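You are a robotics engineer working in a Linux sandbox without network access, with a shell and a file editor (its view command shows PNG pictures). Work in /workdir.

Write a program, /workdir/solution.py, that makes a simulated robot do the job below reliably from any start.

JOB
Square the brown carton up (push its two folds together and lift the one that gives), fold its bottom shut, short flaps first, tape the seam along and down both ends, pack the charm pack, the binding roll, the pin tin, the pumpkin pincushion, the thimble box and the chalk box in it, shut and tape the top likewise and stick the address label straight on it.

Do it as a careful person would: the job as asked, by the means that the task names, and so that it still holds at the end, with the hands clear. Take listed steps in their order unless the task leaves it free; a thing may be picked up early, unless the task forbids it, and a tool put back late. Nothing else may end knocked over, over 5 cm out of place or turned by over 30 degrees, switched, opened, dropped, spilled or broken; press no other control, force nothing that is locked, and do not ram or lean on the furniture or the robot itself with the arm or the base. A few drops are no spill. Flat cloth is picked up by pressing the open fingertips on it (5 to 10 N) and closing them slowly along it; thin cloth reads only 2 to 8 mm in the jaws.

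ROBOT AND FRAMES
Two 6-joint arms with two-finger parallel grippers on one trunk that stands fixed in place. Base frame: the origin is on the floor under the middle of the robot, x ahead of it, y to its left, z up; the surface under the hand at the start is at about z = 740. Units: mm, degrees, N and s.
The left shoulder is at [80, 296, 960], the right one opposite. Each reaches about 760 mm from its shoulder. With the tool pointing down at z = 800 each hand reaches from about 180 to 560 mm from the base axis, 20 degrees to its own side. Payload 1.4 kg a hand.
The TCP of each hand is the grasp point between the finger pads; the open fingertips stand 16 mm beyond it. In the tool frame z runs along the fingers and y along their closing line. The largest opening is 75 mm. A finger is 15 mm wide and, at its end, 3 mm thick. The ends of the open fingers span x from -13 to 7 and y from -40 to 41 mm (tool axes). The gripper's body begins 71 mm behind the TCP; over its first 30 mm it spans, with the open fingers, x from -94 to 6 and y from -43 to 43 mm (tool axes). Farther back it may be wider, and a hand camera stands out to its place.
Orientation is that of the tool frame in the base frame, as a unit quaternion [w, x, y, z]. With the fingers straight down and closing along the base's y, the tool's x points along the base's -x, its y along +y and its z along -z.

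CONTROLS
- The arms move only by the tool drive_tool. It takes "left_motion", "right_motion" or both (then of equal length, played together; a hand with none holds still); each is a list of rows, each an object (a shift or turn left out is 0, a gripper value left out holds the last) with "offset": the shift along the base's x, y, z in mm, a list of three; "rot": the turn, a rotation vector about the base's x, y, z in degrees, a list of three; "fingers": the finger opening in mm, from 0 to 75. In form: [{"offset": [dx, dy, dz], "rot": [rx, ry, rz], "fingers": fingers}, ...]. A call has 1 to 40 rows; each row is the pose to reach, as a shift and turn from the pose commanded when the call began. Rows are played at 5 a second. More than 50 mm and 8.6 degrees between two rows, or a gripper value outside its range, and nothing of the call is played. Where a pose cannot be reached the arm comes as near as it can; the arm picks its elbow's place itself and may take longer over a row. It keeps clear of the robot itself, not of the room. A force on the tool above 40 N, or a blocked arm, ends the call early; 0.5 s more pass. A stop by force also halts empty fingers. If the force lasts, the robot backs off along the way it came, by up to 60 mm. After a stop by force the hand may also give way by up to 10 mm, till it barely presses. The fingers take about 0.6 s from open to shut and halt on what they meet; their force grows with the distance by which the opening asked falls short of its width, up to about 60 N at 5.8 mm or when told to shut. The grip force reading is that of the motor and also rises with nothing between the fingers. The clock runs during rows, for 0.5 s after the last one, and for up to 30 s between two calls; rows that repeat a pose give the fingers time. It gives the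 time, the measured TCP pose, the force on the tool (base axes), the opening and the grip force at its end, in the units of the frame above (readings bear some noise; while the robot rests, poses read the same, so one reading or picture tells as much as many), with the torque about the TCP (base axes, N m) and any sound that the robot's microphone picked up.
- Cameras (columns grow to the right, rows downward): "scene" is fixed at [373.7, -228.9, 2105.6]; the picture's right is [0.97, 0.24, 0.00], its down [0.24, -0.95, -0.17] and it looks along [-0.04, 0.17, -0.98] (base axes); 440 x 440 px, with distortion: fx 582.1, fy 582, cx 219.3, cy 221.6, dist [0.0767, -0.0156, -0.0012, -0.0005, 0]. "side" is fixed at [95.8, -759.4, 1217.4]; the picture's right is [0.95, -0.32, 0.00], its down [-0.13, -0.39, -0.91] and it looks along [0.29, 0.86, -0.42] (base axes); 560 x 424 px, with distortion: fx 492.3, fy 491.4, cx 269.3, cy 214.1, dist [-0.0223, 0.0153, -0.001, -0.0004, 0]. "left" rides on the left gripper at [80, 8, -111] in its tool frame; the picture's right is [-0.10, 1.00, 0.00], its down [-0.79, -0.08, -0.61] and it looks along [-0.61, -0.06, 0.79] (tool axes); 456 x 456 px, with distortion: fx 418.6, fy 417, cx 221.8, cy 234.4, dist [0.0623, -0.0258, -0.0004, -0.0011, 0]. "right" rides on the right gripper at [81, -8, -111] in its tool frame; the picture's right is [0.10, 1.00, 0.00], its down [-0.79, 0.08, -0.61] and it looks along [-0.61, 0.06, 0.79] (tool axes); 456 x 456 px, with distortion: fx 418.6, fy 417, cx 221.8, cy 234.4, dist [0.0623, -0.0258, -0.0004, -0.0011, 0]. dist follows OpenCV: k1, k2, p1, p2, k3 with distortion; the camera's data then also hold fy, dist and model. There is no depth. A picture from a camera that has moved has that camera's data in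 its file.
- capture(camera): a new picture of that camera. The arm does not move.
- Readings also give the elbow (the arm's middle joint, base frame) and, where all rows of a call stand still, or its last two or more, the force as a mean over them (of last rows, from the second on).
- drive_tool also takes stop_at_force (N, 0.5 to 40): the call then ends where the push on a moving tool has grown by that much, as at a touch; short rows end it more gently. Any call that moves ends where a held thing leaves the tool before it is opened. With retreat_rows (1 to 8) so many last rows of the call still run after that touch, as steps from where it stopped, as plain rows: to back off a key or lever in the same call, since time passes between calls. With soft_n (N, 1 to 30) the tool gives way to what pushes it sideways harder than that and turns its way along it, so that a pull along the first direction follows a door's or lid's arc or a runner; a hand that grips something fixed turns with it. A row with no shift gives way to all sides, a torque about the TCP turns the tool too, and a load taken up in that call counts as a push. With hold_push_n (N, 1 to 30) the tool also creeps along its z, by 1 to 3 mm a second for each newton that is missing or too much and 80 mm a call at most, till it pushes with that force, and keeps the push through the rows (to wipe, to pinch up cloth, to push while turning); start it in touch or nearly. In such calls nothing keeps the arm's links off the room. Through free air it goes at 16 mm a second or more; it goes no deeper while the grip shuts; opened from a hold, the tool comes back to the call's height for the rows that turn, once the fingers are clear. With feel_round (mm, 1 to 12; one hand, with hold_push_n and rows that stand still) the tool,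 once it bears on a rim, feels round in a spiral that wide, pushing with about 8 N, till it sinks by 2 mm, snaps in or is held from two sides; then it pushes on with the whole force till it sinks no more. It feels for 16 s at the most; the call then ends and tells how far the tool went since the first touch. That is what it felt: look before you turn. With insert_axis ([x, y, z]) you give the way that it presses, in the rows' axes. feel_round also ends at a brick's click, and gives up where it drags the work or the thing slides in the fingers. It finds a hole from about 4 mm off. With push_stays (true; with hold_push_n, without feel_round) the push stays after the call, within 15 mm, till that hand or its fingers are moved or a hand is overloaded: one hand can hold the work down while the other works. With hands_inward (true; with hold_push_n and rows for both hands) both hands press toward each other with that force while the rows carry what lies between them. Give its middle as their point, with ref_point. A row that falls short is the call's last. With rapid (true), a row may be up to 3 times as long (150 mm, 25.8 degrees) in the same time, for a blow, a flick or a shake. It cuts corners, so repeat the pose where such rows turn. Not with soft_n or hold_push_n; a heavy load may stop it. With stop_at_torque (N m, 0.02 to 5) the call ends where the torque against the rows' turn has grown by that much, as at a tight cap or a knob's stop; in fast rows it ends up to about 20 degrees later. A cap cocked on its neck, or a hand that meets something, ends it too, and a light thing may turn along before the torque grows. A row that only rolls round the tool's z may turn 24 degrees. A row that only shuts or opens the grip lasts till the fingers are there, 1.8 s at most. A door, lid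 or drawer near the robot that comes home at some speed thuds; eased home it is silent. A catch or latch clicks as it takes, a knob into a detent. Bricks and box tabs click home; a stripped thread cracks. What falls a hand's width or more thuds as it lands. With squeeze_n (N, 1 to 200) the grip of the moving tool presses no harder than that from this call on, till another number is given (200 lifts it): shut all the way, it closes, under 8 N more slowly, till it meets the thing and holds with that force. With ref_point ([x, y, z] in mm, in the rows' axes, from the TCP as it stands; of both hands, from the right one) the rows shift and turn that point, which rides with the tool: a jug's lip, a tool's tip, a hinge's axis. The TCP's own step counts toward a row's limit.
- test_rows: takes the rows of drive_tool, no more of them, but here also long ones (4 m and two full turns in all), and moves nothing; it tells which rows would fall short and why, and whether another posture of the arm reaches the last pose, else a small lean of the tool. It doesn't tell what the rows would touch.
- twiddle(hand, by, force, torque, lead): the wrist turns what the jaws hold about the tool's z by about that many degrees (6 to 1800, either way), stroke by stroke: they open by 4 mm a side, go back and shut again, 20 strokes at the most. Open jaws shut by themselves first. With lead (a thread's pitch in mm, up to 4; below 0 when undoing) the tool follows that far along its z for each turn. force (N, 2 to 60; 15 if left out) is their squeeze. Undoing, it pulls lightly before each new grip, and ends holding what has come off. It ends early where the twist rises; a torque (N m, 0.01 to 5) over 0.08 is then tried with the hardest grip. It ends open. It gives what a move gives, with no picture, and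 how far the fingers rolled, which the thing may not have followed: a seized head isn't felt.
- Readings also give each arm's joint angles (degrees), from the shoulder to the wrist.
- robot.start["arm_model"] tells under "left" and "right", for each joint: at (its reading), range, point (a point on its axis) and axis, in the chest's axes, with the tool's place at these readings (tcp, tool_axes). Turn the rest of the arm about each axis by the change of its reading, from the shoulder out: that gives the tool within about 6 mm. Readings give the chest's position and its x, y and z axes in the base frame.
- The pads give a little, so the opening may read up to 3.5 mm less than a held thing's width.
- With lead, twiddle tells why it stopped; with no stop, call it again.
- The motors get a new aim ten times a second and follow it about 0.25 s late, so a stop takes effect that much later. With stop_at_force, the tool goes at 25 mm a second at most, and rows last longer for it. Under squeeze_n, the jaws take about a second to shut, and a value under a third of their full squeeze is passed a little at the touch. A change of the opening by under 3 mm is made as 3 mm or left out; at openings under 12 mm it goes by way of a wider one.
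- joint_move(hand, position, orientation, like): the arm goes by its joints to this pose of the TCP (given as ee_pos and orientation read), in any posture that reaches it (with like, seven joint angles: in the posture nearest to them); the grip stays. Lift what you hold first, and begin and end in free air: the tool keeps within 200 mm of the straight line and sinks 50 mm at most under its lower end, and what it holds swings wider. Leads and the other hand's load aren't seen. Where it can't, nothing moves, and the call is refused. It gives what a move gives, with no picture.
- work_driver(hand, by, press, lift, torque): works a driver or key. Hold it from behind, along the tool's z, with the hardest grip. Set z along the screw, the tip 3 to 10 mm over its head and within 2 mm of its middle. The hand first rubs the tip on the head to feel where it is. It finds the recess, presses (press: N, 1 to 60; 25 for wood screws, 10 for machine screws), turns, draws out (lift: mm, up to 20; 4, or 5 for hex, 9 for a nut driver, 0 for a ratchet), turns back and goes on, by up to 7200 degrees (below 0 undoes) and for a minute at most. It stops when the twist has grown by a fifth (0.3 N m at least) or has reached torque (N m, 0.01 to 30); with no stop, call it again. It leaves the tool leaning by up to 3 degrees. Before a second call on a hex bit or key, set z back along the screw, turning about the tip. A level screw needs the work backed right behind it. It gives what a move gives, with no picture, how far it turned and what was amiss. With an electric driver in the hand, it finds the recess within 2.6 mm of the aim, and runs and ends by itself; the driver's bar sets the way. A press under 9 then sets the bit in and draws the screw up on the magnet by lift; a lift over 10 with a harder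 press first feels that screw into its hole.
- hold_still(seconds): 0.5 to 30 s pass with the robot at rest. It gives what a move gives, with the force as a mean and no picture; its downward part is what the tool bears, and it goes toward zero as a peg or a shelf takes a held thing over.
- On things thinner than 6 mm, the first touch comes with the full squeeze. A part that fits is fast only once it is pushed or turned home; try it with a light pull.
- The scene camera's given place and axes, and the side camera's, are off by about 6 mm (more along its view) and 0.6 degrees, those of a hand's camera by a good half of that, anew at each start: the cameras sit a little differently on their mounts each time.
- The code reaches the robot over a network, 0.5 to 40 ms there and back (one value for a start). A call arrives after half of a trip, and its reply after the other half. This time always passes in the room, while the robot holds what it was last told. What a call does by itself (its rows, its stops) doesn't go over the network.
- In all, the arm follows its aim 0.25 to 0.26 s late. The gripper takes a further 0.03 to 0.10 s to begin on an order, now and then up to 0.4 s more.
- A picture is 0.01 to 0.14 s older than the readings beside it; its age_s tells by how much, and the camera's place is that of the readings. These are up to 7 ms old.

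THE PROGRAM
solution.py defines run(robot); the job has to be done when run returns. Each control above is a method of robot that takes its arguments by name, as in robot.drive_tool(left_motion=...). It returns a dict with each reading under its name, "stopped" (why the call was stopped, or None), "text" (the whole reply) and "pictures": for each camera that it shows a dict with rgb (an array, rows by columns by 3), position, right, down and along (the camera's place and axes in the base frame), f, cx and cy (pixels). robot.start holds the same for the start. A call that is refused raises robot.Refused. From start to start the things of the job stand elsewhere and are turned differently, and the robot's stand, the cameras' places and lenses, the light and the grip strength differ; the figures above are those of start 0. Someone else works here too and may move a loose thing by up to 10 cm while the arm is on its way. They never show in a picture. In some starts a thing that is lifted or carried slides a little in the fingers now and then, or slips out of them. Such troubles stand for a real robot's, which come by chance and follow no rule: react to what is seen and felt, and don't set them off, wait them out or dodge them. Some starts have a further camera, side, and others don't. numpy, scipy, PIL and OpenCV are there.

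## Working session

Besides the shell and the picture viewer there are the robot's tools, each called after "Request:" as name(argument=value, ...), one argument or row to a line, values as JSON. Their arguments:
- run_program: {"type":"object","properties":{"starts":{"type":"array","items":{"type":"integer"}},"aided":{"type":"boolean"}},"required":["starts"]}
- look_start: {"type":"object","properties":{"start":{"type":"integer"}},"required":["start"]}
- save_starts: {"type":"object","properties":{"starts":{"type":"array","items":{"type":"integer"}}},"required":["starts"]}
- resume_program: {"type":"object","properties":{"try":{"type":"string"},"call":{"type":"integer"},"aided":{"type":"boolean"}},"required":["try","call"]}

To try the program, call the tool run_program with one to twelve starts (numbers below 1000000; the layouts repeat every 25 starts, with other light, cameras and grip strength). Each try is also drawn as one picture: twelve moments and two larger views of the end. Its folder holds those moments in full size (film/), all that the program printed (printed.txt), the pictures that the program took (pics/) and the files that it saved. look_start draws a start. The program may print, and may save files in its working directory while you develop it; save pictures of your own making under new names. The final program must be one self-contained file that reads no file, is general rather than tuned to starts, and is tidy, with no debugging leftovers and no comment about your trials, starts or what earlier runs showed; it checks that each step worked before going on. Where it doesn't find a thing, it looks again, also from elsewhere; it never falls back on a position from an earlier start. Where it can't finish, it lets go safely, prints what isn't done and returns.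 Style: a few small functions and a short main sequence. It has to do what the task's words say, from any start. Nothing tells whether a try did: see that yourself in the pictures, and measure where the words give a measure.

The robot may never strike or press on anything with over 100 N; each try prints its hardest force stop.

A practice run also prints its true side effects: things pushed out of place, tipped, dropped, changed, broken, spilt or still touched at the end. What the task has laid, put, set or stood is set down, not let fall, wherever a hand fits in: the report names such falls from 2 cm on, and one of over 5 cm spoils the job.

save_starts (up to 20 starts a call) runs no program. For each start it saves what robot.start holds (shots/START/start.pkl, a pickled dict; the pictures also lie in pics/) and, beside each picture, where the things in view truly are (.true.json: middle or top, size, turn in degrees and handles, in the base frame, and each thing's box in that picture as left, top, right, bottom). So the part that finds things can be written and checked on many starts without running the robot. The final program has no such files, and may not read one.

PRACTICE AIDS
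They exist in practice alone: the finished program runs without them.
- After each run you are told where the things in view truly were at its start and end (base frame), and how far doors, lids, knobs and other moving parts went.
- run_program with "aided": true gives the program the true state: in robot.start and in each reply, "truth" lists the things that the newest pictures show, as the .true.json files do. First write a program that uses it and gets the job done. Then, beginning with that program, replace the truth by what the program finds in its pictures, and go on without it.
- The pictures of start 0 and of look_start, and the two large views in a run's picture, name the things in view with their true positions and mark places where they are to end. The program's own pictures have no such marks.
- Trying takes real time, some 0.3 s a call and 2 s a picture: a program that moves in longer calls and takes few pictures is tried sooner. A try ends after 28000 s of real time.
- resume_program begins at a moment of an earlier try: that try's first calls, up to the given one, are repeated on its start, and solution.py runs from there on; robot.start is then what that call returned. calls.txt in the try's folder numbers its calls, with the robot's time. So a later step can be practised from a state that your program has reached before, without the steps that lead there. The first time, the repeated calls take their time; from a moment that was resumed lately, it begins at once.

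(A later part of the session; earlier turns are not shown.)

Request:
run_program(
  starts=[251,252,253,254,255,256,259,260,261,262,266,274],
)

```text
start 251: the program ran to its end; ended at 1939 s after 885 calls; force stops 0; side effects: none; picture: runs/118_start251/film.png
truly, at the start (base frame, mm): brown carton middle [464.0, -28.0, 742.0], turned -22.0 degrees; charm pack middle [396.0, 222.0, 752.0], turned -69.0 degrees; brown carton inside top [447.0, -69.0, 813.0], turned -22.0 degrees; binding roll middle [434.0, 320.0, 759.0], turned -98.0 degrees; pin tin middle [542.0, 158.0, 750.0], turned 95.0 degrees; pumpkin pincushion middle [478.0, 228.0, 756.0], turned -90.0 degrees; thimble box middle [369.0, 325.0, 756.0], turned -84.0 degrees; chalk box middle [578.0, 315.0, 750.0], turned -157.0 degrees; address label middle [625.0, 195.0, 815.0], turned -98.0 degrees; brown carton left bottom flap middle [405.0, -93.0, 748.0], turned to 0.0 degrees (shut 90.0, open 0.0); brown carton front bottom flap middle [431.0, -108.0, 742.0], turned to 0.0 degrees (shut 90.0, open 0.0); brown carton left wall middle [436.0, -16.0, 748.0], turned to 2.0 degrees (shut 90.0, open 0.0); brown carton left top flap middle [467.0, 60.0, 748.0], turned to 0.0 degrees (shut 90.0, open 0.0); brown carton front top flap middle [496.0, 52.0, 742.0], turned to 0.0 degrees (shut 90.0, open 0.0); brown carton back bottom flap middle [561.0, -160.0, 751.0], turned to 0.0 degrees (shut 90.0, open 0.0); brown carton back wall middle [593.0, -80.0, 751.0], turned to 178.0 degrees (shut 90.0, open 0.0)
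truly, at the end (base frame, mm): 
truly, parts that move: brown carton left bottom flap turns from 90 (shut) to 0 (open) degrees: 0 at the start, -0.5 to 139.3 on the way, 89.7 at the end; brown carton front bottom flap turns from 90 (shut) to 0 (open) degrees: 0 at the start, -0.7 to 90.4 on the way, 90 at the end; brown carton left wall turns from 90 (shut) to 0 (open) degrees: 2 at the start, 2 to 104.6 on the way, 89.6 at the end; brown carton left top flap turns from 90 (shut) to 0 (open) degrees: 0 at the start, -0.7 to 126.1 on the way, 89.9 at the end; brown carton front top flap turns from 90 (shut) to 0 (open) degrees: 0 at the start, -0.7 to 90.3 on the way, 90.2 at the end; brown carton back bottom flap turns from 90 (shut) to 0 (open) degrees: 0 at the start, -0.6 to 90.3 on the way, 90 at the end; brown carton back wall turns from 90 (shut) to 0 (open) degrees: 178 at the start, 45 to 178 on the way, 90.4 at the end; brown carton right bottom flap turns from 90 (shut) to 0 (open) degrees: -0 at the start, -0.1 to 135.7 on the way, 89.7 at the end
The job is done.

start 252: the program ran to its end; ended at 2051 s after 941 calls; force stops 0; side effects: none; picture: runs/118_start252/film.png
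truly, at the start (base frame, mm): charm pack middle [481.0, -40.0, 752.0], turned -3.0 degrees; brown carton inside top [457.0, -182.0, 813.0], turned -112.0 degrees; binding roll middle [403.0, 49.0, 759.0], turned 14.0 degrees; pin tin middle [510.0, 64.0, 750.0], turned 35.0 degrees; pumpkin pincushion middle [529.0, 160.0, 756.0], turned -86.0 degrees; thimble box middle [636.0, -56.0, 756.0], turned -116.0 degrees; chalk box middle [632.0, 58.0, 750.0], turned -110.0 degrees; address label middle [722.0, 67.0, 815.0], turned -95.0 degrees; brown carton back bottom flap middle [366.0, -296.0, 751.0], turned to 0.0 degrees (shut 90.0, open 0.0); brown carton right bottom flap middle [358.0, -326.0, 744.0], turned to -0.0 degrees (shut 90.0, open 0.0); brown carton front bottom flap middle [418.0, -166.0, 742.0], turned to 0.0 degrees (shut 90.0, open 0.0); brown carton left bottom flap middle [433.0, -140.0, 748.0], turned to 0.0 degrees (shut 90.0, open 0.0); brown carton back wall middle [446.0, -328.0, 751.0], turned to 178.0 degrees (shut 90.0, open 0.0); brown carton right wall middle [435.0, -357.0, 744.0], turned to 2.0 degrees (shut 90.0, open 0.0); brown carton left wall middle [510.0, -171.0, 748.0], turned to 2.0 degrees (shut 90.0, open 0.0); brown carton back top flap middle [526.0, -361.0, 751.0], turned to 0.0 degrees (shut 90.0, open 0.0)
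truly, at the end (base frame, mm): brown carton middle [494.0, -153.0, 792.0], turned -52.0 degrees; charm pack middle [397.0, -145.0, 759.0], turned -51.0 degrees; brown carton inside top [437.0, -197.0, 748.0], turned -52.0 degrees; binding roll middle [410.0, -220.0, 762.0], turned -88.0 degrees; pin tin middle [411.0, -219.0, 792.0], turned 55.0 degrees; pumpkin pincushion middle [399.0, -139.0, 788.0], turned -155.0 degrees; thimble box middle [491.0, -237.0, 763.0], turned -46.0 degrees; chalk box middle [486.0, -231.0, 789.0], turned -49.0 degrees; address label middle [414.0, -221.0, 845.0], turned -142.0 degrees; brown carton back wall middle [380.0, -241.0, 792.0], turned to 90.2 degrees (shut 90.0, open 0.0); brown carton back top flap middle [409.0, -219.0, 843.0], turned to 90.3 degrees (shut 90.0, open 0.0); brown carton right top flap middle [477.0, -249.0, 839.0], turned to 89.9 degrees (shut 90.0, open 0.0); red tape gun middle [519.0, -528.0, 769.0], turned 7.0 degrees; brown carton right wall middle [499.0, -278.0, 792.0], turned to 89.8 degrees (shut 90.0, open 0.0); brown carton back bottom flap middle [409.0, -219.0, 742.0], turned to 90.0 degrees (shut 90.0, open 0.0); brown carton left top flap middle [397.0, -144.0, 839.0], turned to 89.9 degrees (shut 90.0, open 0.0)
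truly, parts that move: brown carton back bottom flap turns from 90 (shut) to 0 (open) degrees: 0 at the start, -0.7 to 90.3 on the way, 90 at the end; brown carton right bottom flap turns from 90 (shut) to 0 (open) degrees: -0 at the start, -0.1 to 129.3 on the way, 89.7 at the end; brown carton front bottom flap turns from 90 (shut) to 0 (open) degrees: 0 at the start, -1.4 to 90.4 on the way, 90 at the end; brown carton left bottom flap turns from 90 (shut) to 0 (open) degrees: 0 at the start, -0.2 to 138.2 on the way, 89.7 at the end; brown carton back wall turns from 90 (shut) to 0 (open) degrees: 178 at the start, 45 to 178 on the way, 90.2 at the end; brown carton right wall turns from 90 (shut) to 0 (open) degrees: 2 at the start, 2 to 135 on the way, 89.8 at the end; brown carton left wall turns from 90 (shut) to 0 (open) degrees: 2 at the start, 2 to 102.7 on the way, 89.8 at the end; brown carton back top flap turns from 90 (shut) to 0 (open) degrees: 0 at the start, -1.2 to 90.4 on the way, 90.3 at the end
Trouble: a move ended early: stopped in row 7 (right hand): the held thing left the tool; the commanded pose is now the measured one
Trouble: a move ended early: stopped in row 8 (right hand): the held thing left the tool; the commanded pose is now the measured one
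The job is done.

start 253: the program ran to its end; ended at 2185 s after 993 calls; force stops 0; side effects: order binding was dropped, not set down; binding roll was let fall 17 cm into its place; pin tin was let fall 4 cm into its place; picture: runs/118_start253/film.png
truly, at the start (base frame, mm): brown carton middle [498.0, -175.0, 742.0], turned -90.0 degrees; charm pack middle [384.0, 23.0, 752.0], turned -13.0 degrees; brown carton inside top [453.0, -175.0, 813.0], turned -90.0 degrees; binding roll middle [478.0, 148.0, 759.0], turned -145.0 degrees; pin tin middle [574.0, -16.0, 750.0], turned -160.0 degrees; pumpkin pincushion middle [458.0, -25.0, 756.0], turned -83.0 degrees; thimble box middle [363.0, 166.0, 756.0], turned 77.0 degrees; chalk box middle [592.0, 70.0, 750.0], turned 57.0 degrees; address label middle [681.0, 55.0, 815.0], turned -90.0 degrees; brown carton back bottom flap middle [412.0, -315.0, 751.0], turned to 0.0 degrees (shut 90.0, open 0.0); brown carton front bottom flap middle [412.0, -175.0, 742.0], turned to 0.0 degrees (shut 90.0, open 0.0); brown carton left bottom flap middle [416.0, -145.0, 748.0], turned to 0.0 degrees (shut 90.0, open 0.0); brown carton right bottom flap middle [416.0, -345.0, 744.0], turned to -0.0 degrees (shut 90.0, open 0.0); brown carton back wall middle [498.0, -315.0, 751.0], turned to 178.0 degrees (shut 90.0, open 0.0); brown carton left wall middle [498.0, -145.0, 748.0], turned to 2.0 degrees (shut 90.0, open 0.0); brown carton right wall middle [498.0, -345.0, 744.0], turned to 2.0 degrees (shut 90.0, open 0.0)
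truly, at the end (base frame, mm): brown carton middle [501.0, -155.0, 792.0], turned -57.0 degrees; charm pack middle [405.0, -138.0, 759.0], turned -147.0 degrees; brown carton inside top [441.0, -193.0, 748.0], turned -57.0 degrees; binding roll middle [467.0, -178.0, 762.0], turned 87.0 degrees; pin tin middle [410.0, -212.0, 754.0], turned -23.0 degrees; pumpkin pincushion middle [407.0, -132.0, 788.0], turned -83.0 degrees; thimble box middle [487.0, -236.0, 763.0], turned -144.0 degrees; chalk box middle [487.0, -235.0, 790.0], turned 125.0 degrees; address label middle [414.0, -210.0, 845.0], turned -147.0 degrees; brown carton back wall middle [380.0, -232.0, 792.0], turned to 90.2 degrees (shut 90.0, open 0.0); brown carton back top flap middle [410.0, -213.0, 843.0], turned to 90.2 degrees (shut 90.0, open 0.0); brown carton right top flap middle [476.0, -249.0, 839.0], turned to 89.9 degrees (shut 90.0, open 0.0); brown carton right wall middle [496.0, -279.0, 792.0], turned to 89.8 degrees (shut 90.0, open 0.0); red tape gun middle [541.0, -520.0, 769.0], turned 11.0 degrees; brown carton back bottom flap middle [410.0, -213.0, 742.0], turned to 90.0 degrees (shut 90.0, open 0.0); brown carton left top flap middle [405.0, -137.0, 839.0], turned to 89.9 degrees (shut 90.0, open 0.0)
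truly, parts that move: brown carton back bottom flap turns from 90 (shut) to 0 (open) degrees: 0 at the start, -1.4 to 90.3 on the way, 90 at the end; brown carton front bottom flap turns from 90 (shut) to 0 (open) degrees: 0 at the start, -2.1 to 90.4 on the way, 90 at the end; brown carton left bottom flap turns from 90 (shut) to 0 (open) degrees: 0 at the start, -0.4 to 129.4 on the way, 89.7 at the end; brown carton right bottom flap turns from 90 (shut) to 0 (open) degrees: -0 at the start, -0 to 136.8 on the way, 89.7 at the end; brown carton back wall turns from 90 (shut) to 0 (open) degrees: 178 at the start, 45 to 178 on the way, 90.2 at the end; brown carton left wall turns from 90 (shut) to 0 (open) degrees: 2 at the start, 2 to 103.4 on the way, 89.8 at the end; brown carton right wall turns from 90 (shut) to 0 (open) degrees: 2 at the start, 2 to 135 on the way, 89.8 at the end; brown carton left top flap turns from 90 (shut) to 0 (open) degrees: 0 at the start, -0.8 to 124.6 on the way, 89.9 at the end
Trouble: a move ended early: stopped in row 7 (right hand): the held thing left the tool; the commanded pose is now the measured one
Trouble: a move ended early: stopped in row 11 (right hand): the held thing left the tool; the commanded pose is now the measured one
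Trouble: a move ended early: out of reach
The job is done.

start 254: the program ran to its end; ended at 1962 s after 874 calls; force stops 0; side effects: none; picture: runs/118_start254/film.png
truly, at the start (base frame, mm): brown carton middle [398.0, -125.0, 742.0], turned -90.0 degrees; charm pack middle [352.0, 219.0, 752.0], turned -179.0 degrees; brown carton inside top [353.0, -125.0, 813.0], turned -90.0 degrees; binding roll middle [249.0, 203.0, 759.0], turned 144.0 degrees; pin tin middle [254.0, 98.0, 750.0], turned 20.0 degrees; pumpkin pincushion middle [513.0, 156.0, 756.0], turned -88.0 degrees; thimble box middle [449.0, 29.0, 756.0], turned -137.0 degrees; chalk box middle [591.0, -58.0, 750.0], turned 12.0 degrees; address label middle [581.0, 105.0, 815.0], turned -90.0 degrees; brown carton back bottom flap middle [312.0, -265.0, 751.0], turned to 0.0 degrees (shut 90.0, open 0.0); brown carton front bottom flap middle [312.0, -125.0, 742.0], turned to 0.0 degrees (shut 90.0, open 0.0); brown carton back wall middle [398.0, -265.0, 751.0], turned to 178.0 degrees (shut 90.0, open 0.0); brown carton left bottom flap middle [316.0, -95.0, 748.0], turned to 0.0 degrees (shut 90.0, open 0.0); brown carton left wall middle [398.0, -95.0, 748.0], turned to 2.0 degrees (shut 90.0, open 0.0); brown carton right bottom flap middle [316.0, -295.0, 744.0], turned to -0.0 degrees (shut 90.0, open 0.0); brown carton right wall middle [398.0, -295.0, 744.0], turned to 2.0 degrees (shut 90.0, open 0.0)
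truly, at the end (base frame, mm): brown carton middle [504.0, -156.0, 792.0], turned -55.0 degrees; charm pack middle [406.0, -142.0, 759.0], turned -55.0 degrees; brown carton inside top [446.0, -197.0, 748.0], turned -55.0 degrees; binding roll middle [413.0, -222.0, 762.0], turned -140.0 degrees; pin tin middle [416.0, -218.0, 792.0], turned -23.0 degrees; pumpkin pincushion middle [412.0, -139.0, 788.0], turned 45.0 degrees; thimble box middle [491.0, -236.0, 763.0], turned -145.0 degrees; chalk box middle [491.0, -238.0, 789.0], turned 124.0 degrees; address label middle [419.0, -217.0, 845.0], turned -146.0 degrees; red tape gun middle [435.0, -466.0, 769.0], turned 10.0 degrees; swift arm middle [418.0, -643.0, 748.0], turned 0.0 degrees; brown carton back wall middle [387.0, -238.0, 792.0], turned to 90.2 degrees (shut 90.0, open 0.0); brown carton back top flap middle [416.0, -218.0, 843.0], turned to 90.3 degrees (shut 90.0, open 0.0); swift arm middle [418.0, -705.0, 748.0], turned 0.0 degrees; brown carton right top flap middle [484.0, -251.0, 839.0], turned to 89.9 degrees (shut 90.0, open 0.0); brown carton right wall middle [504.0, -280.0, 792.0], turned to 89.8 degrees (shut 90.0, open 0.0)
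truly, parts that move: brown carton back bottom flap turns from 90 (shut) to 0 (open) degrees: 0 at the start, -4.7 to 90.3 on the way, 90 at the end; brown carton front bottom flap turns from 90 (shut) to 0 (open) degrees: 0 at the start, -1 to 90.4 on the way, 90 at the end; brown carton back wall turns from 90 (shut) to 0 (open) degrees: 178 at the start, 45 to 178 on the way, 90.2 at the end; brown carton left bottom flap turns from 90 (shut) to 0 (open) degrees: 0 at the start, -0.4 to 136.4 on the way, 89.7 at the end; brown carton left wall turns from 90 (shut) to 0 (open) degrees: 2 at the start, 2 to 102.9 on the way, 89.8 at the end; brown carton right bottom flap turns from 90 (shut) to 0 (open) degrees: -0 at the start, -0 to 132.6 on the way, 89.7 at the end; brown carton right wall turns from 90 (shut) to 0 (open) degrees: 2 at the start, 2 to 135 on the way, 89.8 at the end; brown carton left top flap turns from 90 (shut) to 0 (open) degrees: 0 at the start, -1.1 to 123.5 on the way, 89.9 at the end
The job is done.

start 255: the program ran to its end; ended at 1854 s after 855 calls; force stops 0; side effects: none; picture: runs/118_start255/film.png
truly, at the start (base frame, mm): brown carton middle [379.0, -240.0, 742.0], turned -77.0 degrees; charm pack middle [324.0, -37.0, 752.0], turned -86.0 degrees; brown carton inside top [335.0, -250.0, 813.0], turned -77.0 degrees; binding roll middle [285.0, 65.0, 759.0], turned -121.0 degrees; pin tin middle [513.0, 6.0, 750.0], turned -171.0 degrees; pumpkin pincushion middle [375.0, 96.0, 756.0], turned 55.0 degrees; thimble box middle [551.0, -145.0, 756.0], turned 68.0 degrees; chalk box middle [418.0, 4.0, 750.0], turned 126.0 degrees; address label middle [631.0, 7.0, 815.0], turned -78.0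 degrees; brown carton left bottom flap middle [292.0, -229.0, 748.0], turned to 0.0 degrees (shut 90.0, open 0.0); brown carton front bottom flap middle [295.0, -259.0, 742.0], turned to 0.0 degrees (shut 90.0, open 0.0); brown carton left wall middle [372.0, -210.0, 748.0], turned to 2.0 degrees (shut 90.0, open 0.0); brown carton back bottom flap middle [326.0, -395.0, 751.0], turned to 0.0 degrees (shut 90.0, open 0.0); brown carton back wall middle [410.0, -376.0, 751.0], turned to 178.0 degrees (shut 90.0, open 0.0); brown carton left top flap middle [452.0, -192.0, 748.0], turned to 0.0 degrees (shut 90.0, open 0.0); brown carton right bottom flap middle [337.0, -424.0, 744.0], turned to -0.0 degrees (shut 90.0, open 0.0)
truly, at the end (base frame, mm): brown carton middle [511.0, -153.0, 792.0], turned -52.0 degrees; charm pack middle [411.0, -147.0, 759.0], turned -141.0 degrees; brown carton inside top [454.0, -197.0, 748.0], turned -52.0 degrees; binding roll middle [425.0, -225.0, 762.0], turned -43.0 degrees; pin tin middle [427.0, -220.0, 792.0], turned -116.0 degrees; pumpkin pincushion middle [417.0, -140.0, 788.0], turned -157.0 degrees; thimble box middle [502.0, -238.0, 763.0], turned 128.0 degrees; chalk box middle [499.0, -237.0, 789.0], turned 128.0 degrees; address label middle [425.0, -217.0, 845.0], turned -143.0 degrees; red tape gun middle [423.0, -579.0, 769.0], turned 3.0 degrees; brown carton back wall middle [397.0, -241.0, 792.0], turned to 90.1 degrees (shut 90.0, open 0.0); brown carton back top flap middle [425.0, -219.0, 843.0], turned to 90.2 degrees (shut 90.0, open 0.0); brown carton right top flap middle [494.0, -249.0, 839.0], turned to 89.9 degrees (shut 90.0, open 0.0); brown carton right wall middle [516.0, -277.0, 792.0],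 turned to 89.9 degrees (shut 90.0, open 0.0); swift arm middle [418.0, -743.0, 748.0], turned 0.0 degrees; brown carton back bottom flap middle [425.0, -219.0, 742.0], turned to 90.0 degrees (shut 90.0, open 0.0)
truly, parts that move: brown carton left bottom flap turns from 90 (shut) to 0 (open) degrees: 0 at the start, -0.2 to 135.1 on the way, 89.7 at the end; brown carton front bottom flap turns from 90 (shut) to 0 (open) degrees: 0 at the start, -1.4 to 90.4 on the way, 90 at the end; brown carton left wall turns from 90 (shut) to 0 (open) degrees: 2 at the start, 2 to 102.4 on the way, 89.9 at the end; brown carton back bottom flap turns from 90 (shut) to 0 (open) degrees: 0 at the start, -0.1 to 90.3 on the way, 90 at the end; brown carton back wall turns from 90 (shut) to 0 (open) degrees: 178 at the start, 45 to 178 on the way, 90.1 at the end; brown carton left top flap turns from 90 (shut) to 0 (open) degrees: 0 at the start, -0.3 to 123.6 on the way, 89.9 at the end; brown carton right bottom flap turns from 90 (shut) to 0 (open) degrees: -0 at the start, -0 to 134.6 on the way, 89.7 at the end; brown carton right wall turns from 90 (shut) to 0 (open) degrees: 2 at the start, 2 to 135 on the way, 89.9 at the end
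The job is done.

start 256: the program ran to its end; ended at 2145 s after 971 calls; force stops 0; side effects: none; picture: runs/118_start256/film.png
truly, at the start (base frame, mm): brown carton middle [452.0, -112.0, 742.0], turned -84.0 degrees; charm pack middle [372.0, 71.0, 752.0], turned 87.0 degrees; brown carton inside top [408.0, -116.0, 813.0], turned -84.0 degrees; binding roll middle [577.0, 110.0, 759.0], turned -38.0 degrees; pin tin middle [438.0, 187.0, 750.0], turned -7.0 degrees; pumpkin pincushion middle [687.0, -70.0, 756.0], turned -36.0 degrees; thimble box middle [458.0, 62.0, 756.0], turned -11.0 degrees; chalk box middle [566.0, 203.0, 750.0], turned -44.0 degrees; address label middle [720.0, 181.0, 815.0], turned -89.0 degrees; brown carton left bottom flap middle [367.0, -91.0, 748.0], turned to 0.0 degrees (shut 90.0, open 0.0); brown carton front bottom flap middle [367.0, -121.0, 742.0], turned to 0.0 degrees (shut 90.0, open 0.0); brown carton left wall middle [449.0, -82.0, 748.0], turned to 2.0 degrees (shut 90.0, open 0.0); brown carton back bottom flap middle [382.0, -260.0, 751.0], turned to 0.0 degrees (shut 90.0, open 0.0); brown carton right bottom flap middle [389.0, -290.0, 744.0], turned to -0.0 degrees (shut 90.0, open 0.0); brown carton back wall middle [468.0, -251.0, 751.0], turned to 178.0 degrees (shut 90.0, open 0.0); brown carton left top flap middle [531.0, -72.0, 748.0], turned to 0.0 degrees (shut 90.0, open 0.0)
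truly, at the end (base frame, mm): brown carton middle [495.0, -162.0, 792.0], turned -52.0 degrees; charm pack middle [396.0, -154.0, 759.0], turned 38.0 degrees; brown carton inside top [438.0, -206.0, 748.0], turned -52.0 degrees; binding roll middle [408.0, -229.0, 762.0], turned -161.0 degrees; pin tin middle [407.0, -227.0, 792.0], turned 11.0 degrees; pumpkin pincushion middle [399.0, -147.0, 788.0], turned -56.0 degrees; thimble box middle [482.0, -245.0, 763.0], turned 38.0 degrees; chalk box middle [481.0, -245.0, 789.0], turned -52.0 degrees; address label middle [412.0, -231.0, 845.0], turned -142.0 degrees; brown carton back wall middle [381.0, -250.0, 792.0], turned to 90.2 degrees (shut 90.0, open 0.0); brown carton back top flap middle [409.0, -228.0, 843.0], turned to 90.3 degrees (shut 90.0, open 0.0); brown carton right top flap middle [478.0, -259.0, 839.0], turned to 89.9 degrees (shut 90.0, open 0.0); brown carton right wall middle [500.0, -287.0, 792.0], turned to 89.8 degrees (shut 90.0, open 0.0); swift arm middle [518.0, -593.0, 748.0], turned 0.0 degrees; brown carton back bottom flap middle [409.0, -228.0, 742.0], turned to 90.0 degrees (shut 90.0, open 0.0); brown carton left top flap middle [397.0, -154.0, 839.0], turned to 89.9 degrees (shut 90.0, open 0.0)
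truly, parts that move: brown carton left bottom flap turns from 90 (shut) to 0 (open) degrees: 0 at the start, -0.5 to 131.6 on the way, 89.7 at the end; brown carton front bottom flap turns from 90 (shut) to 0 (open) degrees: 0 at the start, -0.4 to 90.3 on the way, 90 at the end; brown carton left wall turns from 90 (shut) to 0 (open) degrees: 2 at the start, 2 to 102.8 on the way, 89.8 at the end; brown carton back bottom flap turns from 90 (shut) to 0 (open) degrees: 0 at the start, -1.8 to 90.3 on the way, 90 at the end; brown carton right bottom flap turns from 90 (shut) to 0 (open) degrees: -0 at the start, -0 to 138.5 on the way, 89.7 at the end; brown carton back wall turns from 90 (shut) to 0 (open) degrees: 178 at the start, 45 to 178 on the way, 90.2 at the end; brown carton left top flap turns from 90 (shut) to 0 (open) degrees: 0 at the start, -0.7 to 125.3 on the way, 89.9 at the end; brown carton right wall turns from 90 (shut) to 0 (open) degrees: 2 at the start, 2 to 135 on the way, 89.8 at the end
Trouble: a move ended early: stopped in row 5 (right hand): the held thing left the tool; the commanded pose is now the measured one
The job is done.

start 259: the program ran to its end; ended at 1820 s after 817 calls; force stops 0; side effects: none; picture: runs/118_start259/film.png
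truly, at the start (base frame, mm): brown carton middle [380.0, -207.0, 742.0], turned -98.0 degrees; charm pack middle [395.0, 33.0, 752.0], turned 169.0 degrees; brown carton inside top [336.0, -200.0, 813.0], turned -98.0 degrees; binding roll middle [445.0, 117.0, 759.0], turned 85.0 degrees; pin tin middle [273.0, 80.0, 750.0], turned -178.0 degrees; pumpkin pincushion middle [523.0, -29.0, 756.0], turned 19.0 degrees; thimble box middle [392.0, -44.0, 756.0], turned 149.0 degrees; chalk box middle [279.0, 8.0, 750.0], turned 157.0 degrees; address label middle [596.0, 68.0, 815.0], turned -89.0 degrees; brown carton front bottom flap middle [295.0, -194.0, 742.0], turned to 0.0 degrees (shut 90.0, open 0.0); brown carton left bottom flap middle [303.0, -165.0, 748.0], turned to 0.0 degrees (shut 90.0, open 0.0); brown carton left wall middle [385.0, -177.0, 748.0], turned to 2.0 degrees (shut 90.0, open 0.0); brown carton back bottom flap middle [274.0, -332.0, 751.0], turned to 0.0 degrees (shut 90.0, open 0.0); brown carton back wall middle [359.0, -345.0, 751.0], turned to 178.0 degrees (shut 90.0, open 0.0); brown carton right bottom flap middle [273.0, -363.0, 744.0], turned to -0.0 degrees (shut 90.0, open 0.0); brown carton right wall middle [355.0, -375.0, 744.0], turned to 2.0 degrees (shut 90.0, open 0.0)
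truly, at the end (base frame, mm): brown carton middle [501.0, -149.0, 792.0], turned -55.0 degrees; charm pack middle [403.0, -135.0, 759.0], turned 125.0 degrees; brown carton inside top [443.0, -190.0, 748.0], turned -55.0 degrees; binding roll middle [414.0, -214.0, 762.0], turned 40.0 degrees; pin tin middle [413.0, -215.0, 792.0], turned 112.0 degrees; pumpkin pincushion middle [413.0, -138.0, 788.0], turned -176.0 degrees; thimble box middle [488.0, -233.0, 763.0], turned 126.0 degrees; chalk box middle [485.0, -226.0, 789.0], turned -55.0 degrees; address label middle [413.0, -213.0, 845.0], turned -145.0 degrees; red tape gun middle [466.0, -555.0, 769.0], turned 1.0 degrees; brown carton back wall middle [384.0, -232.0, 792.0], turned to 90.2 degrees (shut 90.0, open 0.0); brown carton back top flap middle [413.0, -212.0, 843.0], turned to 90.2 degrees (shut 90.0, open 0.0); swift arm middle [418.0, -693.0, 748.0], turned 0.0 degrees; brown carton right top flap middle [481.0, -244.0, 839.0], turned to 89.9 degrees (shut 90.0, open 0.0); brown carton right wall middle [502.0, -274.0, 792.0], turned to 89.8 degrees (shut 90.0, open 0.0); brown carton back bottom flap middle [413.0, -212.0, 742.0], turned to 90.0 degrees (shut 90.0, open 0.0)
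truly, parts that move: brown carton front bottom flap turns from 90 (shut) to 0 (open) degrees: 0 at the start, -2.3 to 90.4 on the way, 90 at the end; brown carton left bottom flap turns from 90 (shut) to 0 (open) degrees: 0 at the start, -0.1 to 125.9 on the way, 89.7 at the end; brown carton left wall turns from 90 (shut) to 0 (open) degrees: 2 at the start, 2 to 105.6 on the way, 89.8 at the end; brown carton back bottom flap turns from 90 (shut) to 0 (open) degrees: 0 at the start, -0.6 to 90.3 on the way, 90 at the end; brown carton back wall turns from 90 (shut) to 0 (open) degrees: 178 at the start, 45 to 178 on the way, 90.2 at the end; brown carton right bottom flap turns from 90 (shut) to 0 (open) degrees: -0 at the start, -0.1 to 134.7 on the way, 89.7 at the end; brown carton right wall turns from 90 (shut) to 0 (open) degrees: 2 at the start, 2 to 135 on the way, 89.8 at the end; brown carton right top flap turns from 90 (shut) to 0 (open) degrees: -0 at the start, -0 to 123.8 on the way, 89.9 at the end
The job is done.

start 260: the program ran to its end; ended at 1957 s after 890 calls; force stops 0; side effects: none; picture: runs/118_start260/film.png
truly, at the start (base frame, mm): brown carton middle [431.0, -158.0, 742.0], turned -81.0 degrees; charm pack middle [310.0, 17.0, 752.0], turned -87.0 degrees; brown carton inside top [387.0, -164.0, 813.0], turned -81.0 degrees; binding roll middle [315.0, 166.0, 759.0], turned -21.0 degrees; pin tin middle [403.0, 29.0, 750.0], turned -150.0 degrees; pumpkin pincushion middle [408.0, 123.0, 756.0], turned -26.0 degrees; thimble box middle [603.0, -94.0, 756.0], turned 127.0 degrees; chalk box middle [529.0, 124.0, 750.0], turned 34.0 degrees; address label middle [622.0, 100.0, 815.0], turned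 -86.0 degrees; brown carton left bottom flap middle [345.0, -140.0, 748.0], turned to 0.0 degrees (shut 90.0, open 0.0); brown carton front bottom flap middle [345.0, -171.0, 742.0], turned to 0.0 degrees (shut 90.0, open 0.0); brown carton back bottom flap middle [366.0, -309.0, 751.0], turned to 0.0 degrees (shut 90.0, open 0.0); brown carton left wall middle [426.0, -128.0, 748.0], turned to 2.0 degrees (shut 90.0, open 0.0); brown carton right bottom flap middle [375.0, -338.0, 744.0], turned to -0.0 degrees (shut 90.0, open 0.0); brown carton back wall middle [452.0, -296.0, 751.0], turned to 178.0 degrees (shut 90.0, open 0.0); brown carton left top flap middle [508.0, -116.0, 748.0], turned to 0.0 degrees (shut 90.0, open 0.0)
truly, at the end (base frame, mm): brown carton middle [502.0, -146.0, 792.0], turned -53.0 degrees; charm pack middle [403.0, -139.0, 759.0], turned -143.0 degrees; brown carton inside top [444.0, -189.0, 748.0], turned -53.0 degrees; binding roll middle [415.0, -215.0, 762.0], turned -164.0 degrees; pin tin middle [414.0, -215.0, 792.0], turned 107.0 degrees; pumpkin pincushion middle [406.0, -134.0, 788.0], turned -41.0 degrees; thimble box middle [491.0, -232.0, 763.0], turned -144.0 degrees; chalk box middle [459.0, -196.0, 777.0], turned -143.0 degrees; address label middle [418.0, -214.0, 845.0], turned -143.0 degrees; red tape gun middle [458.0, -491.0, 769.0], turned 11.0 degrees; swift arm middle [418.0, -643.0, 748.0], turned 0.0 degrees; brown carton back wall middle [387.0, -233.0, 792.0], turned to 90.2 degrees (shut 90.0, open 0.0); brown carton back top flap middle [415.0, -211.0, 843.0], turned to 90.3 degrees (shut 90.0, open 0.0); brown carton right top flap middle [484.0, -242.0, 839.0], turned to 89.9 degrees (shut 90.0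, open 0.0); swift arm middle [418.0, -705.0, 748.0], turned 0.0 degrees; brown carton right wall middle [505.0, -271.0, 792.0], turned to 89.8 degrees (shut 90.0, open 0.0)
truly, parts that move: brown carton left bottom flap turns from 90 (shut) to 0 (open) degrees: 0 at the start, -0.4 to 136.9 on the way, 89.7 at the end; brown carton front bottom flap turns from 90 (shut) to 0 (open) degrees: 0 at the start, -2.2 to 90.4 on the way, 90 at the end; brown carton back bottom flap turns from 90 (shut) to 0 (open) degrees: 0 at the start, -0.4 to 90.3 on the way, 90 at the end; brown carton left wall turns from 90 (shut) to 0 (open) degrees: 2 at the start, 2 to 102.5 on the way, 89.8 at the end; brown carton right bottom flap turns from 90 (shut) to 0 (open) degrees: -0 at the start, -0 to 134.4 on the way, 89.7 at the end; brown carton back wall turns from 90 (shut) to 0 (open) degrees: 178 at the start, 45 to 178 on the way, 90.2 at the end; brown carton left top flap turns from 90 (shut) to 0 (open) degrees: 0 at the start, -0.9 to 123.8 on the way, 89.9 at the end; brown carton right wall turns from 90 (shut) to 0 (open) degrees: 2 at the start, 2 to 135 on the way, 89.8 at the end
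The job is done.

start 261: the program ran to its end; ended at 2055 s after 950 calls; force stops 0; side effects: none; picture: runs/118_start261/film.png
truly, at the start (base frame, mm): brown carton middle [317.0, -151.0, 742.0], turned -82.0 degrees; charm pack middle [253.0, 42.0, 752.0], turned 138.0 degrees; brown carton inside top [272.0, -157.0, 813.0], turned -82.0 degrees; binding roll middle [282.0, 132.0, 759.0], turned 158.0 degrees; pin tin middle [416.0, 95.0, 750.0], turned 91.0 degrees; pumpkin pincushion middle [429.0, 7.0, 756.0], turned 177.0 degrees; thimble box middle [516.0, -101.0, 756.0], turned -92.0 degrees; chalk box middle [419.0, 184.0, 750.0], turned 121.0 degrees; address label middle [509.0, 161.0, 815.0], turned -104.0 degrees; brown carton back wall middle [337.0, -289.0, 751.0], turned to 178.0 degrees (shut 90.0, open 0.0); brown carton left wall middle [312.0, -121.0, 748.0], turned to 2.0 degrees (shut 90.0, open 0.0); brown carton back top flap middle [422.0, -277.0, 751.0], turned to 0.0 degrees (shut 90.0, open 0.0); brown carton front top flap middle [402.0, -138.0, 742.0], turned to 0.0 degrees (shut 90.0, open 0.0); brown carton left top flap middle [394.0, -109.0, 748.0], turned to 0.0 degrees (shut 90.0, open 0.0); brown carton right wall middle [341.0, -319.0, 744.0], turned to 2.0 degrees (shut 90.0, open 0.0); brown carton back bottom flap middle [251.0, -302.0, 751.0], turned to 0.0 degrees (shut 90.0, open 0.0)
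truly, at the end (base frame, mm): brown carton middle [503.0, -151.0, 792.0], turned -60.0 degrees; brown carton inside top [440.0, -187.0, 748.0], turned -60.0 degrees; pin tin middle [410.0, -205.0, 792.0], turned -39.0 degrees; pumpkin pincushion middle [415.0, -130.0, 788.0], turned -120.0 degrees; thimble box middle [477.0, -217.0, 763.0], turned -146.0 degrees; chalk box middle [477.0, -220.0, 789.0], turned 120.0 degrees; address label middle [406.0, -204.0, 845.0], turned -150.0 degrees; red tape gun middle [383.0, -484.0, 769.0], turned -1.0 degrees; swift arm middle [368.0, -643.0, 748.0], turned 0.0 degrees; swift arm middle [368.0, -705.0, 748.0], turned 0.0 degrees; brown carton back wall middle [378.0, -222.0, 792.0], turned to 90.1 degrees (shut 90.0, open 0.0); brown carton back top flap middle [409.0, -205.0, 843.0], turned to 90.2 degrees (shut 90.0, open 0.0); brown carton right top flap middle [473.0, -244.0, 839.0], turned to 89.9 degrees (shut 90.0, open 0.0); brown carton right wall middle [491.0, -276.0, 792.0], turned to 89.9 degrees (shut 90.0, open 0.0); upper swift foot middle [368.0, -770.0, 750.0], turned 0.0 degrees; brown carton back bottom flap middle [409.0, -205.0, 742.0], turned to 90.0 degrees (shut 90.0, open 0.0)
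truly, parts that move: brown carton back wall turns from 90 (shut) to 0 (open) degrees: 178 at the start, 45 to 178 on the way, 90.1 at the end; brown carton left wall turns from 90 (shut) to 0 (open) degrees: 2 at the start, 2 to 102 on the way, 89.9 at the end; brown carton back top flap turns from 90 (shut) to 0 (open) degrees: 0 at the start, -0.8 to 90.4 on the way, 90.2 at the end; brown carton front top flap turns from 90 (shut) to 0 (open) degrees: 0 at the start, -1 to 90.3 on the way, 90.2 at the end; brown carton left top flap turns from 90 (shut) to 0 (open) degrees: 0 at the start, -0.7 to 121.6 on the way, 89.9 at the end; brown carton right wall turns from 90 (shut) to 0 (open) degrees: 2 at the start, 2 to 135 on the way, 89.9 at the end; brown carton back bottom flap turns from 90 (shut) to 0 (open) degrees: 0 at the start, -0.1 to 90.3 on the way, 90 at the end; brown carton right bottom flap turns from 90 (shut) to 0 (open) degrees: -0 at the start, -0 to 133.3 on the way, 89.7 at the end
Trouble: a move ended early: stopped in row 8 (left hand): the held thing left the tool; the commanded pose is now the measured one
Trouble: a move ended early: stopped in row 7 (right hand): the held thing left the tool; the commanded pose is now the measured one
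The job is done.

start 262: the program ran to its end; ended at 1980 s after 875 calls; force stops 0; side effects: none; picture: runs/118_start262/film.png
truly, at the start (base frame, mm): brown carton middle [398.0, -175.0, 742.0], turned -90.0 degrees; charm pack middle [399.0, 91.0, 752.0], turned 10.0 degrees; brown carton inside top [353.0, -175.0, 813.0], turned -90.0 degrees; binding roll middle [494.0, 10.0, 759.0], turned -89.0 degrees; pin tin middle [244.0, 88.0, 750.0], turned 7.0 degrees; pumpkin pincushion middle [575.0, -48.0, 756.0], turned -1.0 degrees; thimble box middle [325.0, 159.0, 756.0], turned -60.0 degrees; chalk box middle [497.0, 112.0, 750.0], turned -170.0 degrees; address label middle [581.0, 55.0, 815.0], turned -90.0 degrees; brown carton front bottom flap middle [312.0, -175.0, 742.0], turned to 0.0 degrees (shut 90.0, open 0.0); brown carton left bottom flap middle [316.0, -145.0, 748.0], turned to 0.0 degrees (shut 90.0, open 0.0); brown carton back bottom flap middle [312.0, -315.0, 751.0], turned to 0.0 degrees (shut 90.0, open 0.0); brown carton left wall middle [398.0, -145.0, 748.0], turned to 2.0 degrees (shut 90.0, open 0.0); brown carton back wall middle [398.0, -315.0, 751.0], turned to 178.0 degrees (shut 90.0, open 0.0); brown carton right bottom flap middle [315.0, -345.0, 744.0], turned to -0.0 degrees (shut 90.0, open 0.0); brown carton right wall middle [398.0, -345.0, 744.0], turned to 2.0 degrees (shut 90.0, open 0.0)
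truly, at the end (base frame, mm): brown carton middle [502.0, -150.0, 792.0], turned -54.0 degrees; charm pack middle [404.0, -140.0, 759.0], turned -142.0 degrees; brown carton inside top [444.0, -193.0, 748.0], turned -54.0 degrees; binding roll middle [418.0, -215.0, 762.0], turned 168.0 degrees; pin tin middle [420.0, -214.0, 792.0], turned 17.0 degrees; pumpkin pincushion middle [410.0, -138.0, 788.0], turned 126.0 degrees; thimble box middle [496.0, -236.0, 763.0], turned 126.0 degrees; chalk box middle [491.0, -229.0, 789.0], turned 127.0 degrees; address label middle [416.0, -211.0, 845.0], turned -144.0 degrees; red tape gun middle [433.0, -514.0, 769.0], turned 10.0 degrees; brown carton back wall middle [386.0, -236.0, 792.0], turned to 90.2 degrees (shut 90.0, open 0.0); brown carton back top flap middle [415.0, -214.0, 843.0], turned to 90.2 degrees (shut 90.0, open 0.0); swift arm middle [418.0, -693.0, 748.0], turned 0.0 degrees; brown carton right top flap middle [483.0, -246.0, 839.0], turned to 89.9 degrees (shut 90.0, open 0.0); brown carton right wall middle [504.0, -275.0, 792.0], turned to 89.8 degrees (shut 90.0, open 0.0); brown carton back bottom flap middle [415.0, -214.0, 742.0], turned to 90.0 degrees (shut 90.0, open 0.0)
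truly, parts that move: brown carton front bottom flap turns from 90 (shut) to 0 (open) degrees: 0 at the start, -1.5 to 90.4 on the way, 90 at the end; brown carton left bottom flap turns from 90 (shut) to 0 (open) degrees: 0 at the start, -0.2 to 128.8 on the way, 89.7 at the end; brown carton back bottom flap turns from 90 (shut) to 0 (open) degrees: 0 at the start, -0.3 to 90.3 on the way, 90 at the end; brown carton left wall turns from 90 (shut) to 0 (open) degrees: 2 at the start, 2 to 102.1 on the way, 89.8 at the end; brown carton back wall turns from 90 (shut) to 0 (open) degrees: 178 at the start, 45 to 178 on the way, 90.2 at the end; brown carton right bottom flap turns from 90 (shut) to 0 (open) degrees: -0 at the start, -0 to 129.6 on the way, 89.7 at the end; brown carton right wall turns from 90 (shut) to 0 (open) degrees: 2 at the start, 2 to 135 on the way, 89.8 at the end; brown carton back top flap turns from 90 (shut) to 0 (open) degrees: 0 at the start, -0.7 to 90.4 on the way, 90.2 at the end
Trouble: a move ended early: stopped in row 7 (right hand): the held thing left the tool; the commanded pose is now the measured one
The job is done.

start 266: the program ran to its end; ended at 2209 s after 980 calls; force stops 0; side effects: none; picture: runs/118_start266/film.png
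truly, at the start (base frame, mm): brown carton middle [459.0, -154.0, 742.0], turned -90.0 degrees; charm pack middle [385.0, 7.0, 752.0], turned 138.0 degrees; brown carton inside top [414.0, -154.0, 813.0], turned -90.0 degrees; binding roll middle [390.0, 116.0, 759.0], turned 2.0 degrees; pin tin middle [573.0, 122.0, 750.0], turned -143.0 degrees; pumpkin pincushion middle [492.0, 37.0, 756.0], turned -163.0 degrees; thimble box middle [660.0, -177.0, 756.0], turned 9.0 degrees; chalk box middle [614.0, -9.0, 750.0], turned 38.0 degrees; address label middle [736.0, -13.0, 815.0], turned -92.0 degrees; brown carton back bottom flap middle [372.0, -294.0, 751.0], turned to 0.0 degrees (shut 90.0, open 0.0); brown carton front bottom flap middle [373.0, -154.0, 742.0], turned to 0.0 degrees (shut 90.0, open 0.0); brown carton left bottom flap middle [377.0, -124.0, 748.0], turned to 0.0 degrees (shut 90.0, open 0.0); brown carton right bottom flap middle [376.0, -324.0, 744.0], turned to -0.0 degrees (shut 90.0, open 0.0); brown carton back wall middle [459.0, -294.0, 751.0], turned to 178.0 degrees (shut 90.0, open 0.0); brown carton left wall middle [459.0, -124.0, 748.0], turned to 2.0 degrees (shut 90.0, open 0.0); brown carton right wall middle [459.0, -324.0, 744.0], turned to 2.0 degrees (shut 90.0, open 0.0)
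truly, at the end (base frame, mm): brown carton middle [490.0, -164.0, 792.0], turned -55.0 degrees; charm pack middle [394.0, -152.0, 759.0], turned 33.0 degrees; brown carton inside top [431.0, -205.0, 748.0], turned -55.0 degrees; binding roll middle [403.0, -225.0, 762.0], turned -96.0 degrees; pin tin middle [401.0, -225.0, 792.0], turned 112.0 degrees; pumpkin pincushion middle [394.0, -145.0, 788.0], turned 3.0 degrees; thimble box middle [484.0, -242.0, 763.0], turned -144.0 degrees; chalk box middle [480.0, -239.0, 789.0], turned -55.0 degrees; address label middle [406.0, -227.0, 845.0], turned -146.0 degrees; brown carton back wall middle [373.0, -248.0, 792.0], turned to 90.8 degrees (shut 90.0, open 0.0); brown carton back top flap middle [403.0, -228.0, 843.0], turned to 90.3 degrees (shut 90.0, open 0.0); brown carton right top flap middle [469.0, -261.0, 839.0], turned to 89.9 degrees (shut 90.0, open 0.0); brown carton right wall middle [490.0, -290.0, 792.0], turned to 89.2 degrees (shut 90.0, open 0.0); red tape gun middle [520.0, -598.0, 769.0], turned 9.0 degrees; brown carton back bottom flap middle [403.0, -228.0, 742.0], turned to 90.0 degrees (shut 90.0, open 0.0); brown carton left top flap middle [394.0, -152.0, 839.0], turned to 89.9 degrees (shut 90.0, open 0.0)
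truly, parts that move: brown carton back bottom flap turns from 90 (shut) to 0 (open) degrees: 0 at the start, -1.5 to 90.3 on the way, 90 at the end; brown carton front bottom flap turns from 90 (shut) to 0 (open) degrees: 0 at the start, -1 to 90.4 on the way, 90 at the end; brown carton left bottom flap turns from 90 (shut) to 0 (open) degrees: 0 at the start, -0.2 to 134 on the way, 89.7 at the end; brown carton right bottom flap turns from 90 (shut) to 0 (open) degrees: -0 at the start, -0 to 135.2 on the way, 89.7 at the end; brown carton back wall turns from 90 (shut) to 0 (open) degrees: 178 at the start, 45 to 178 on the way, 90.8 at the end; brown carton left wall turns from 90 (shut) to 0 (open) degrees: 2 at the start, 2 to 103.3 on the way, 89.2 at the end; brown carton right wall turns from 90 (shut) to 0 (open) degrees: 2 at the start, 2 to 135 on the way, 89.2 at the end; brown carton right top flap turns from 90 (shut) to 0 (open) degrees: -0 at the start, -0 to 123.9 on the way, 89.9 at the end
Trouble: the roller has left its way
The job is done.

start 274: the program ran to its end; ended at 1837 s after 857 calls; force stops 0; side effects: none; picture: runs/118_start274/film.png
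truly, at the start (base frame, mm): brown carton middle [375.0, -35.0, 742.0], turned -70.0 degrees; charm pack middle [530.0, 193.0, 752.0], turned 83.0 degrees; brown carton inside top [333.0, -50.0, 813.0], turned -70.0 degrees; binding roll middle [445.0, 200.0, 759.0], turned 106.0 degrees; pin tin middle [361.0, 306.0, 750.0], turned 142.0 degrees; pumpkin pincushion middle [363.0, 141.0, 756.0], turned -92.0 degrees; thimble box middle [610.0, 60.0, 756.0], turned -49.0 degrees; chalk box middle [599.0, 281.0, 750.0], turned -105.0 degrees; address label middle [681.0, 193.0, 815.0], turned -86.0 degrees; brown carton left bottom flap middle [287.0, -35.0, 748.0], turned to 0.0 degrees (shut 90.0, open 0.0); brown carton front bottom flap middle [294.0, -64.0, 742.0], turned to 0.0 degrees (shut 90.0, open 0.0); brown carton left wall middle [365.0, -6.0, 748.0], turned to 2.0 degrees (shut 90.0, open 0.0); brown carton back bottom flap middle [342.0, -196.0, 751.0], turned to 0.0 degrees (shut 90.0, open 0.0); brown carton left top flap middle [442.0, 22.0, 748.0], turned to 0.0 degrees (shut 90.0, open 0.0); brown carton back wall middle [423.0, -166.0, 751.0], turned to 178.0 degrees (shut 90.0, open 0.0); brown carton right bottom flap middle [356.0, -223.0, 744.0], turned to -0.0 degrees (shut 90.0, open 0.0)
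truly, at the end (base frame, mm): brown carton middle [491.0, -153.0, 792.0], turned -58.0 degrees; charm pack middle [392.0, -134.0, 759.0], turned 31.0 degrees; brown carton inside top [430.0, -191.0, 748.0], turned -58.0 degrees; binding roll middle [398.0, -211.0, 762.0], turned -163.0 degrees; pin tin middle [399.0, -208.0, 792.0], turned 94.0 degrees; pumpkin pincushion middle [398.0, -131.0, 788.0], turned -92.0 degrees; thimble box middle [471.0, -235.0, 763.0], turned 32.0 degrees; chalk box middle [471.0, -231.0, 789.0], turned -58.0 degrees; address label middle [401.0, -212.0, 845.0], turned -148.0 degrees; swift arm middle [468.0, -543.0, 748.0], turned 0.0 degrees; brown carton back wall middle [369.0, -230.0, 792.0], turned to 90.2 degrees (shut 90.0, open 0.0); brown carton back top flap middle [399.0, -211.0, 843.0], turned to 90.2 degrees (shut 90.0, open 0.0); red tape gun middle [467.0, -390.0, 769.0], turned 15.0 degrees; brown carton right top flap middle [465.0, -248.0, 839.0], turned to 89.9 degrees (shut 90.0, open 0.0); swift arm middle [468.0, -605.0, 748.0], turned 0.0 degrees; brown carton right wall middle [484.0, -278.0, 792.0], turned to 89.8 degrees (shut 90.0, open 0.0)
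truly, parts that move: brown carton left bottom flap turns from 90 (shut) to 0 (open) degrees: 0 at the start, -0.5 to 134.5 on the way, 89.7 at the end; brown carton front bottom flap turns from 90 (shut) to 0 (open) degrees: 0 at the start, -1.2 to 90.4 on the way, 90 at the end; brown carton left wall turns from 90 (shut) to 0 (open) degrees: 2 at the start, 2 to 104.5 on the way, 89.8 at the end; brown carton back bottom flap turns from 90 (shut) to 0 (open) degrees: 0 at the start, -0.4 to 90.3 on the way, 90 at the end; brown carton left top flap turns from 90 (shut) to 0 (open) degrees: 0 at the start, -0.7 to 124.6 on the way, 89.9 at the end; brown carton back wall turns from 90 (shut) to 0 (open) degrees: 178 at the start, 45 to 178 on the way, 90.2 at the end; brown carton right bottom flap turns from 90 (shut) to 0 (open) degrees: -0 at the start, -0 to 136.6 on the way, 89.7 at the end; brown carton right wall turns from 90 (shut) to 0 (open) degrees: 2 at the start, 2 to 135 on the way, 89.8 at the end
The job is done.
```

```bash
cd /workdir && cmp solution.py final_d.py; python3 ends.py 118; cat ends.py; grep -n joint_move runs/118_start253/calls.txt runs/118_start266/calls.txt
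```

```text
# ends.py RUN [first last] : for each try the last scene picture and the last hand pictures of the shut carton
import sys,glob,json,cv2,numpy as np,os
R=sorted(glob.glob(f'runs/{sys.argv[1]}_*/')); rows=[]
if len(sys.argv)>2: R=R[int(sys.argv[2]):int(sys.argv[3])]
P=np.array([440,-180,815.])
def crop(j,half=135,S=300):
    c=json.load(open(j)); im=cv2.imread(j[:-4]+'png'); p=P-c['position']; z=p@c['along']
    u,v=int(c['cx']+c['f']*(p@c['right'])/z),int(c['cy']+c['f']*(p@c['down'])/z); h=int(half*c['f']/z)
    if z<250 or not(100<u<356 and 80<v<340) and 'scene' not in j: return None
    a=cv2.resize(cv2.copyMakeBorder(im,h,h,h,h,0)[v:v+2*h,u:u+2*h],(S,S),interpolation=cv2.INTER_CUBIC)
    return np.uint8(255*(a/255)**.7)
for r in R:
    J=lambda n:sorted(glob.glob(r+f'pics/*_{n}.json'),key=lambda f:-int(os.path.basename(f).split('_')[0]))
    t=[crop(J('scene')[0],160)]+[next(a for a in map(lambda j:crop(j,150),J(n)) if a is not None) for n in ('left','right')]
    cv2.putText(t[0],r.split('start')[1][:-1],(5,22),0,.8,(255,255,255),2); rows.append(np.hstack(t))
if len(rows)%2: rows.append(rows[0]*0)
cv2.imwrite('v/a.png',np.vstack([np.hstack(rows[i:i+2]) for i in range(0,len(rows),2)]))
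runs/118_start253/calls.txt:200:200 404.9 s joint_move
runs/118_start253/calls.txt:202:202 409.6 s joint_move
runs/118_start253/calls.txt:507:507 1130.5 s joint_move
runs/118_start253/calls.txt:509:509 1136.1 s joint_move
runs/118_start253/calls.txt:820:820 1853.2 s joint_move
```

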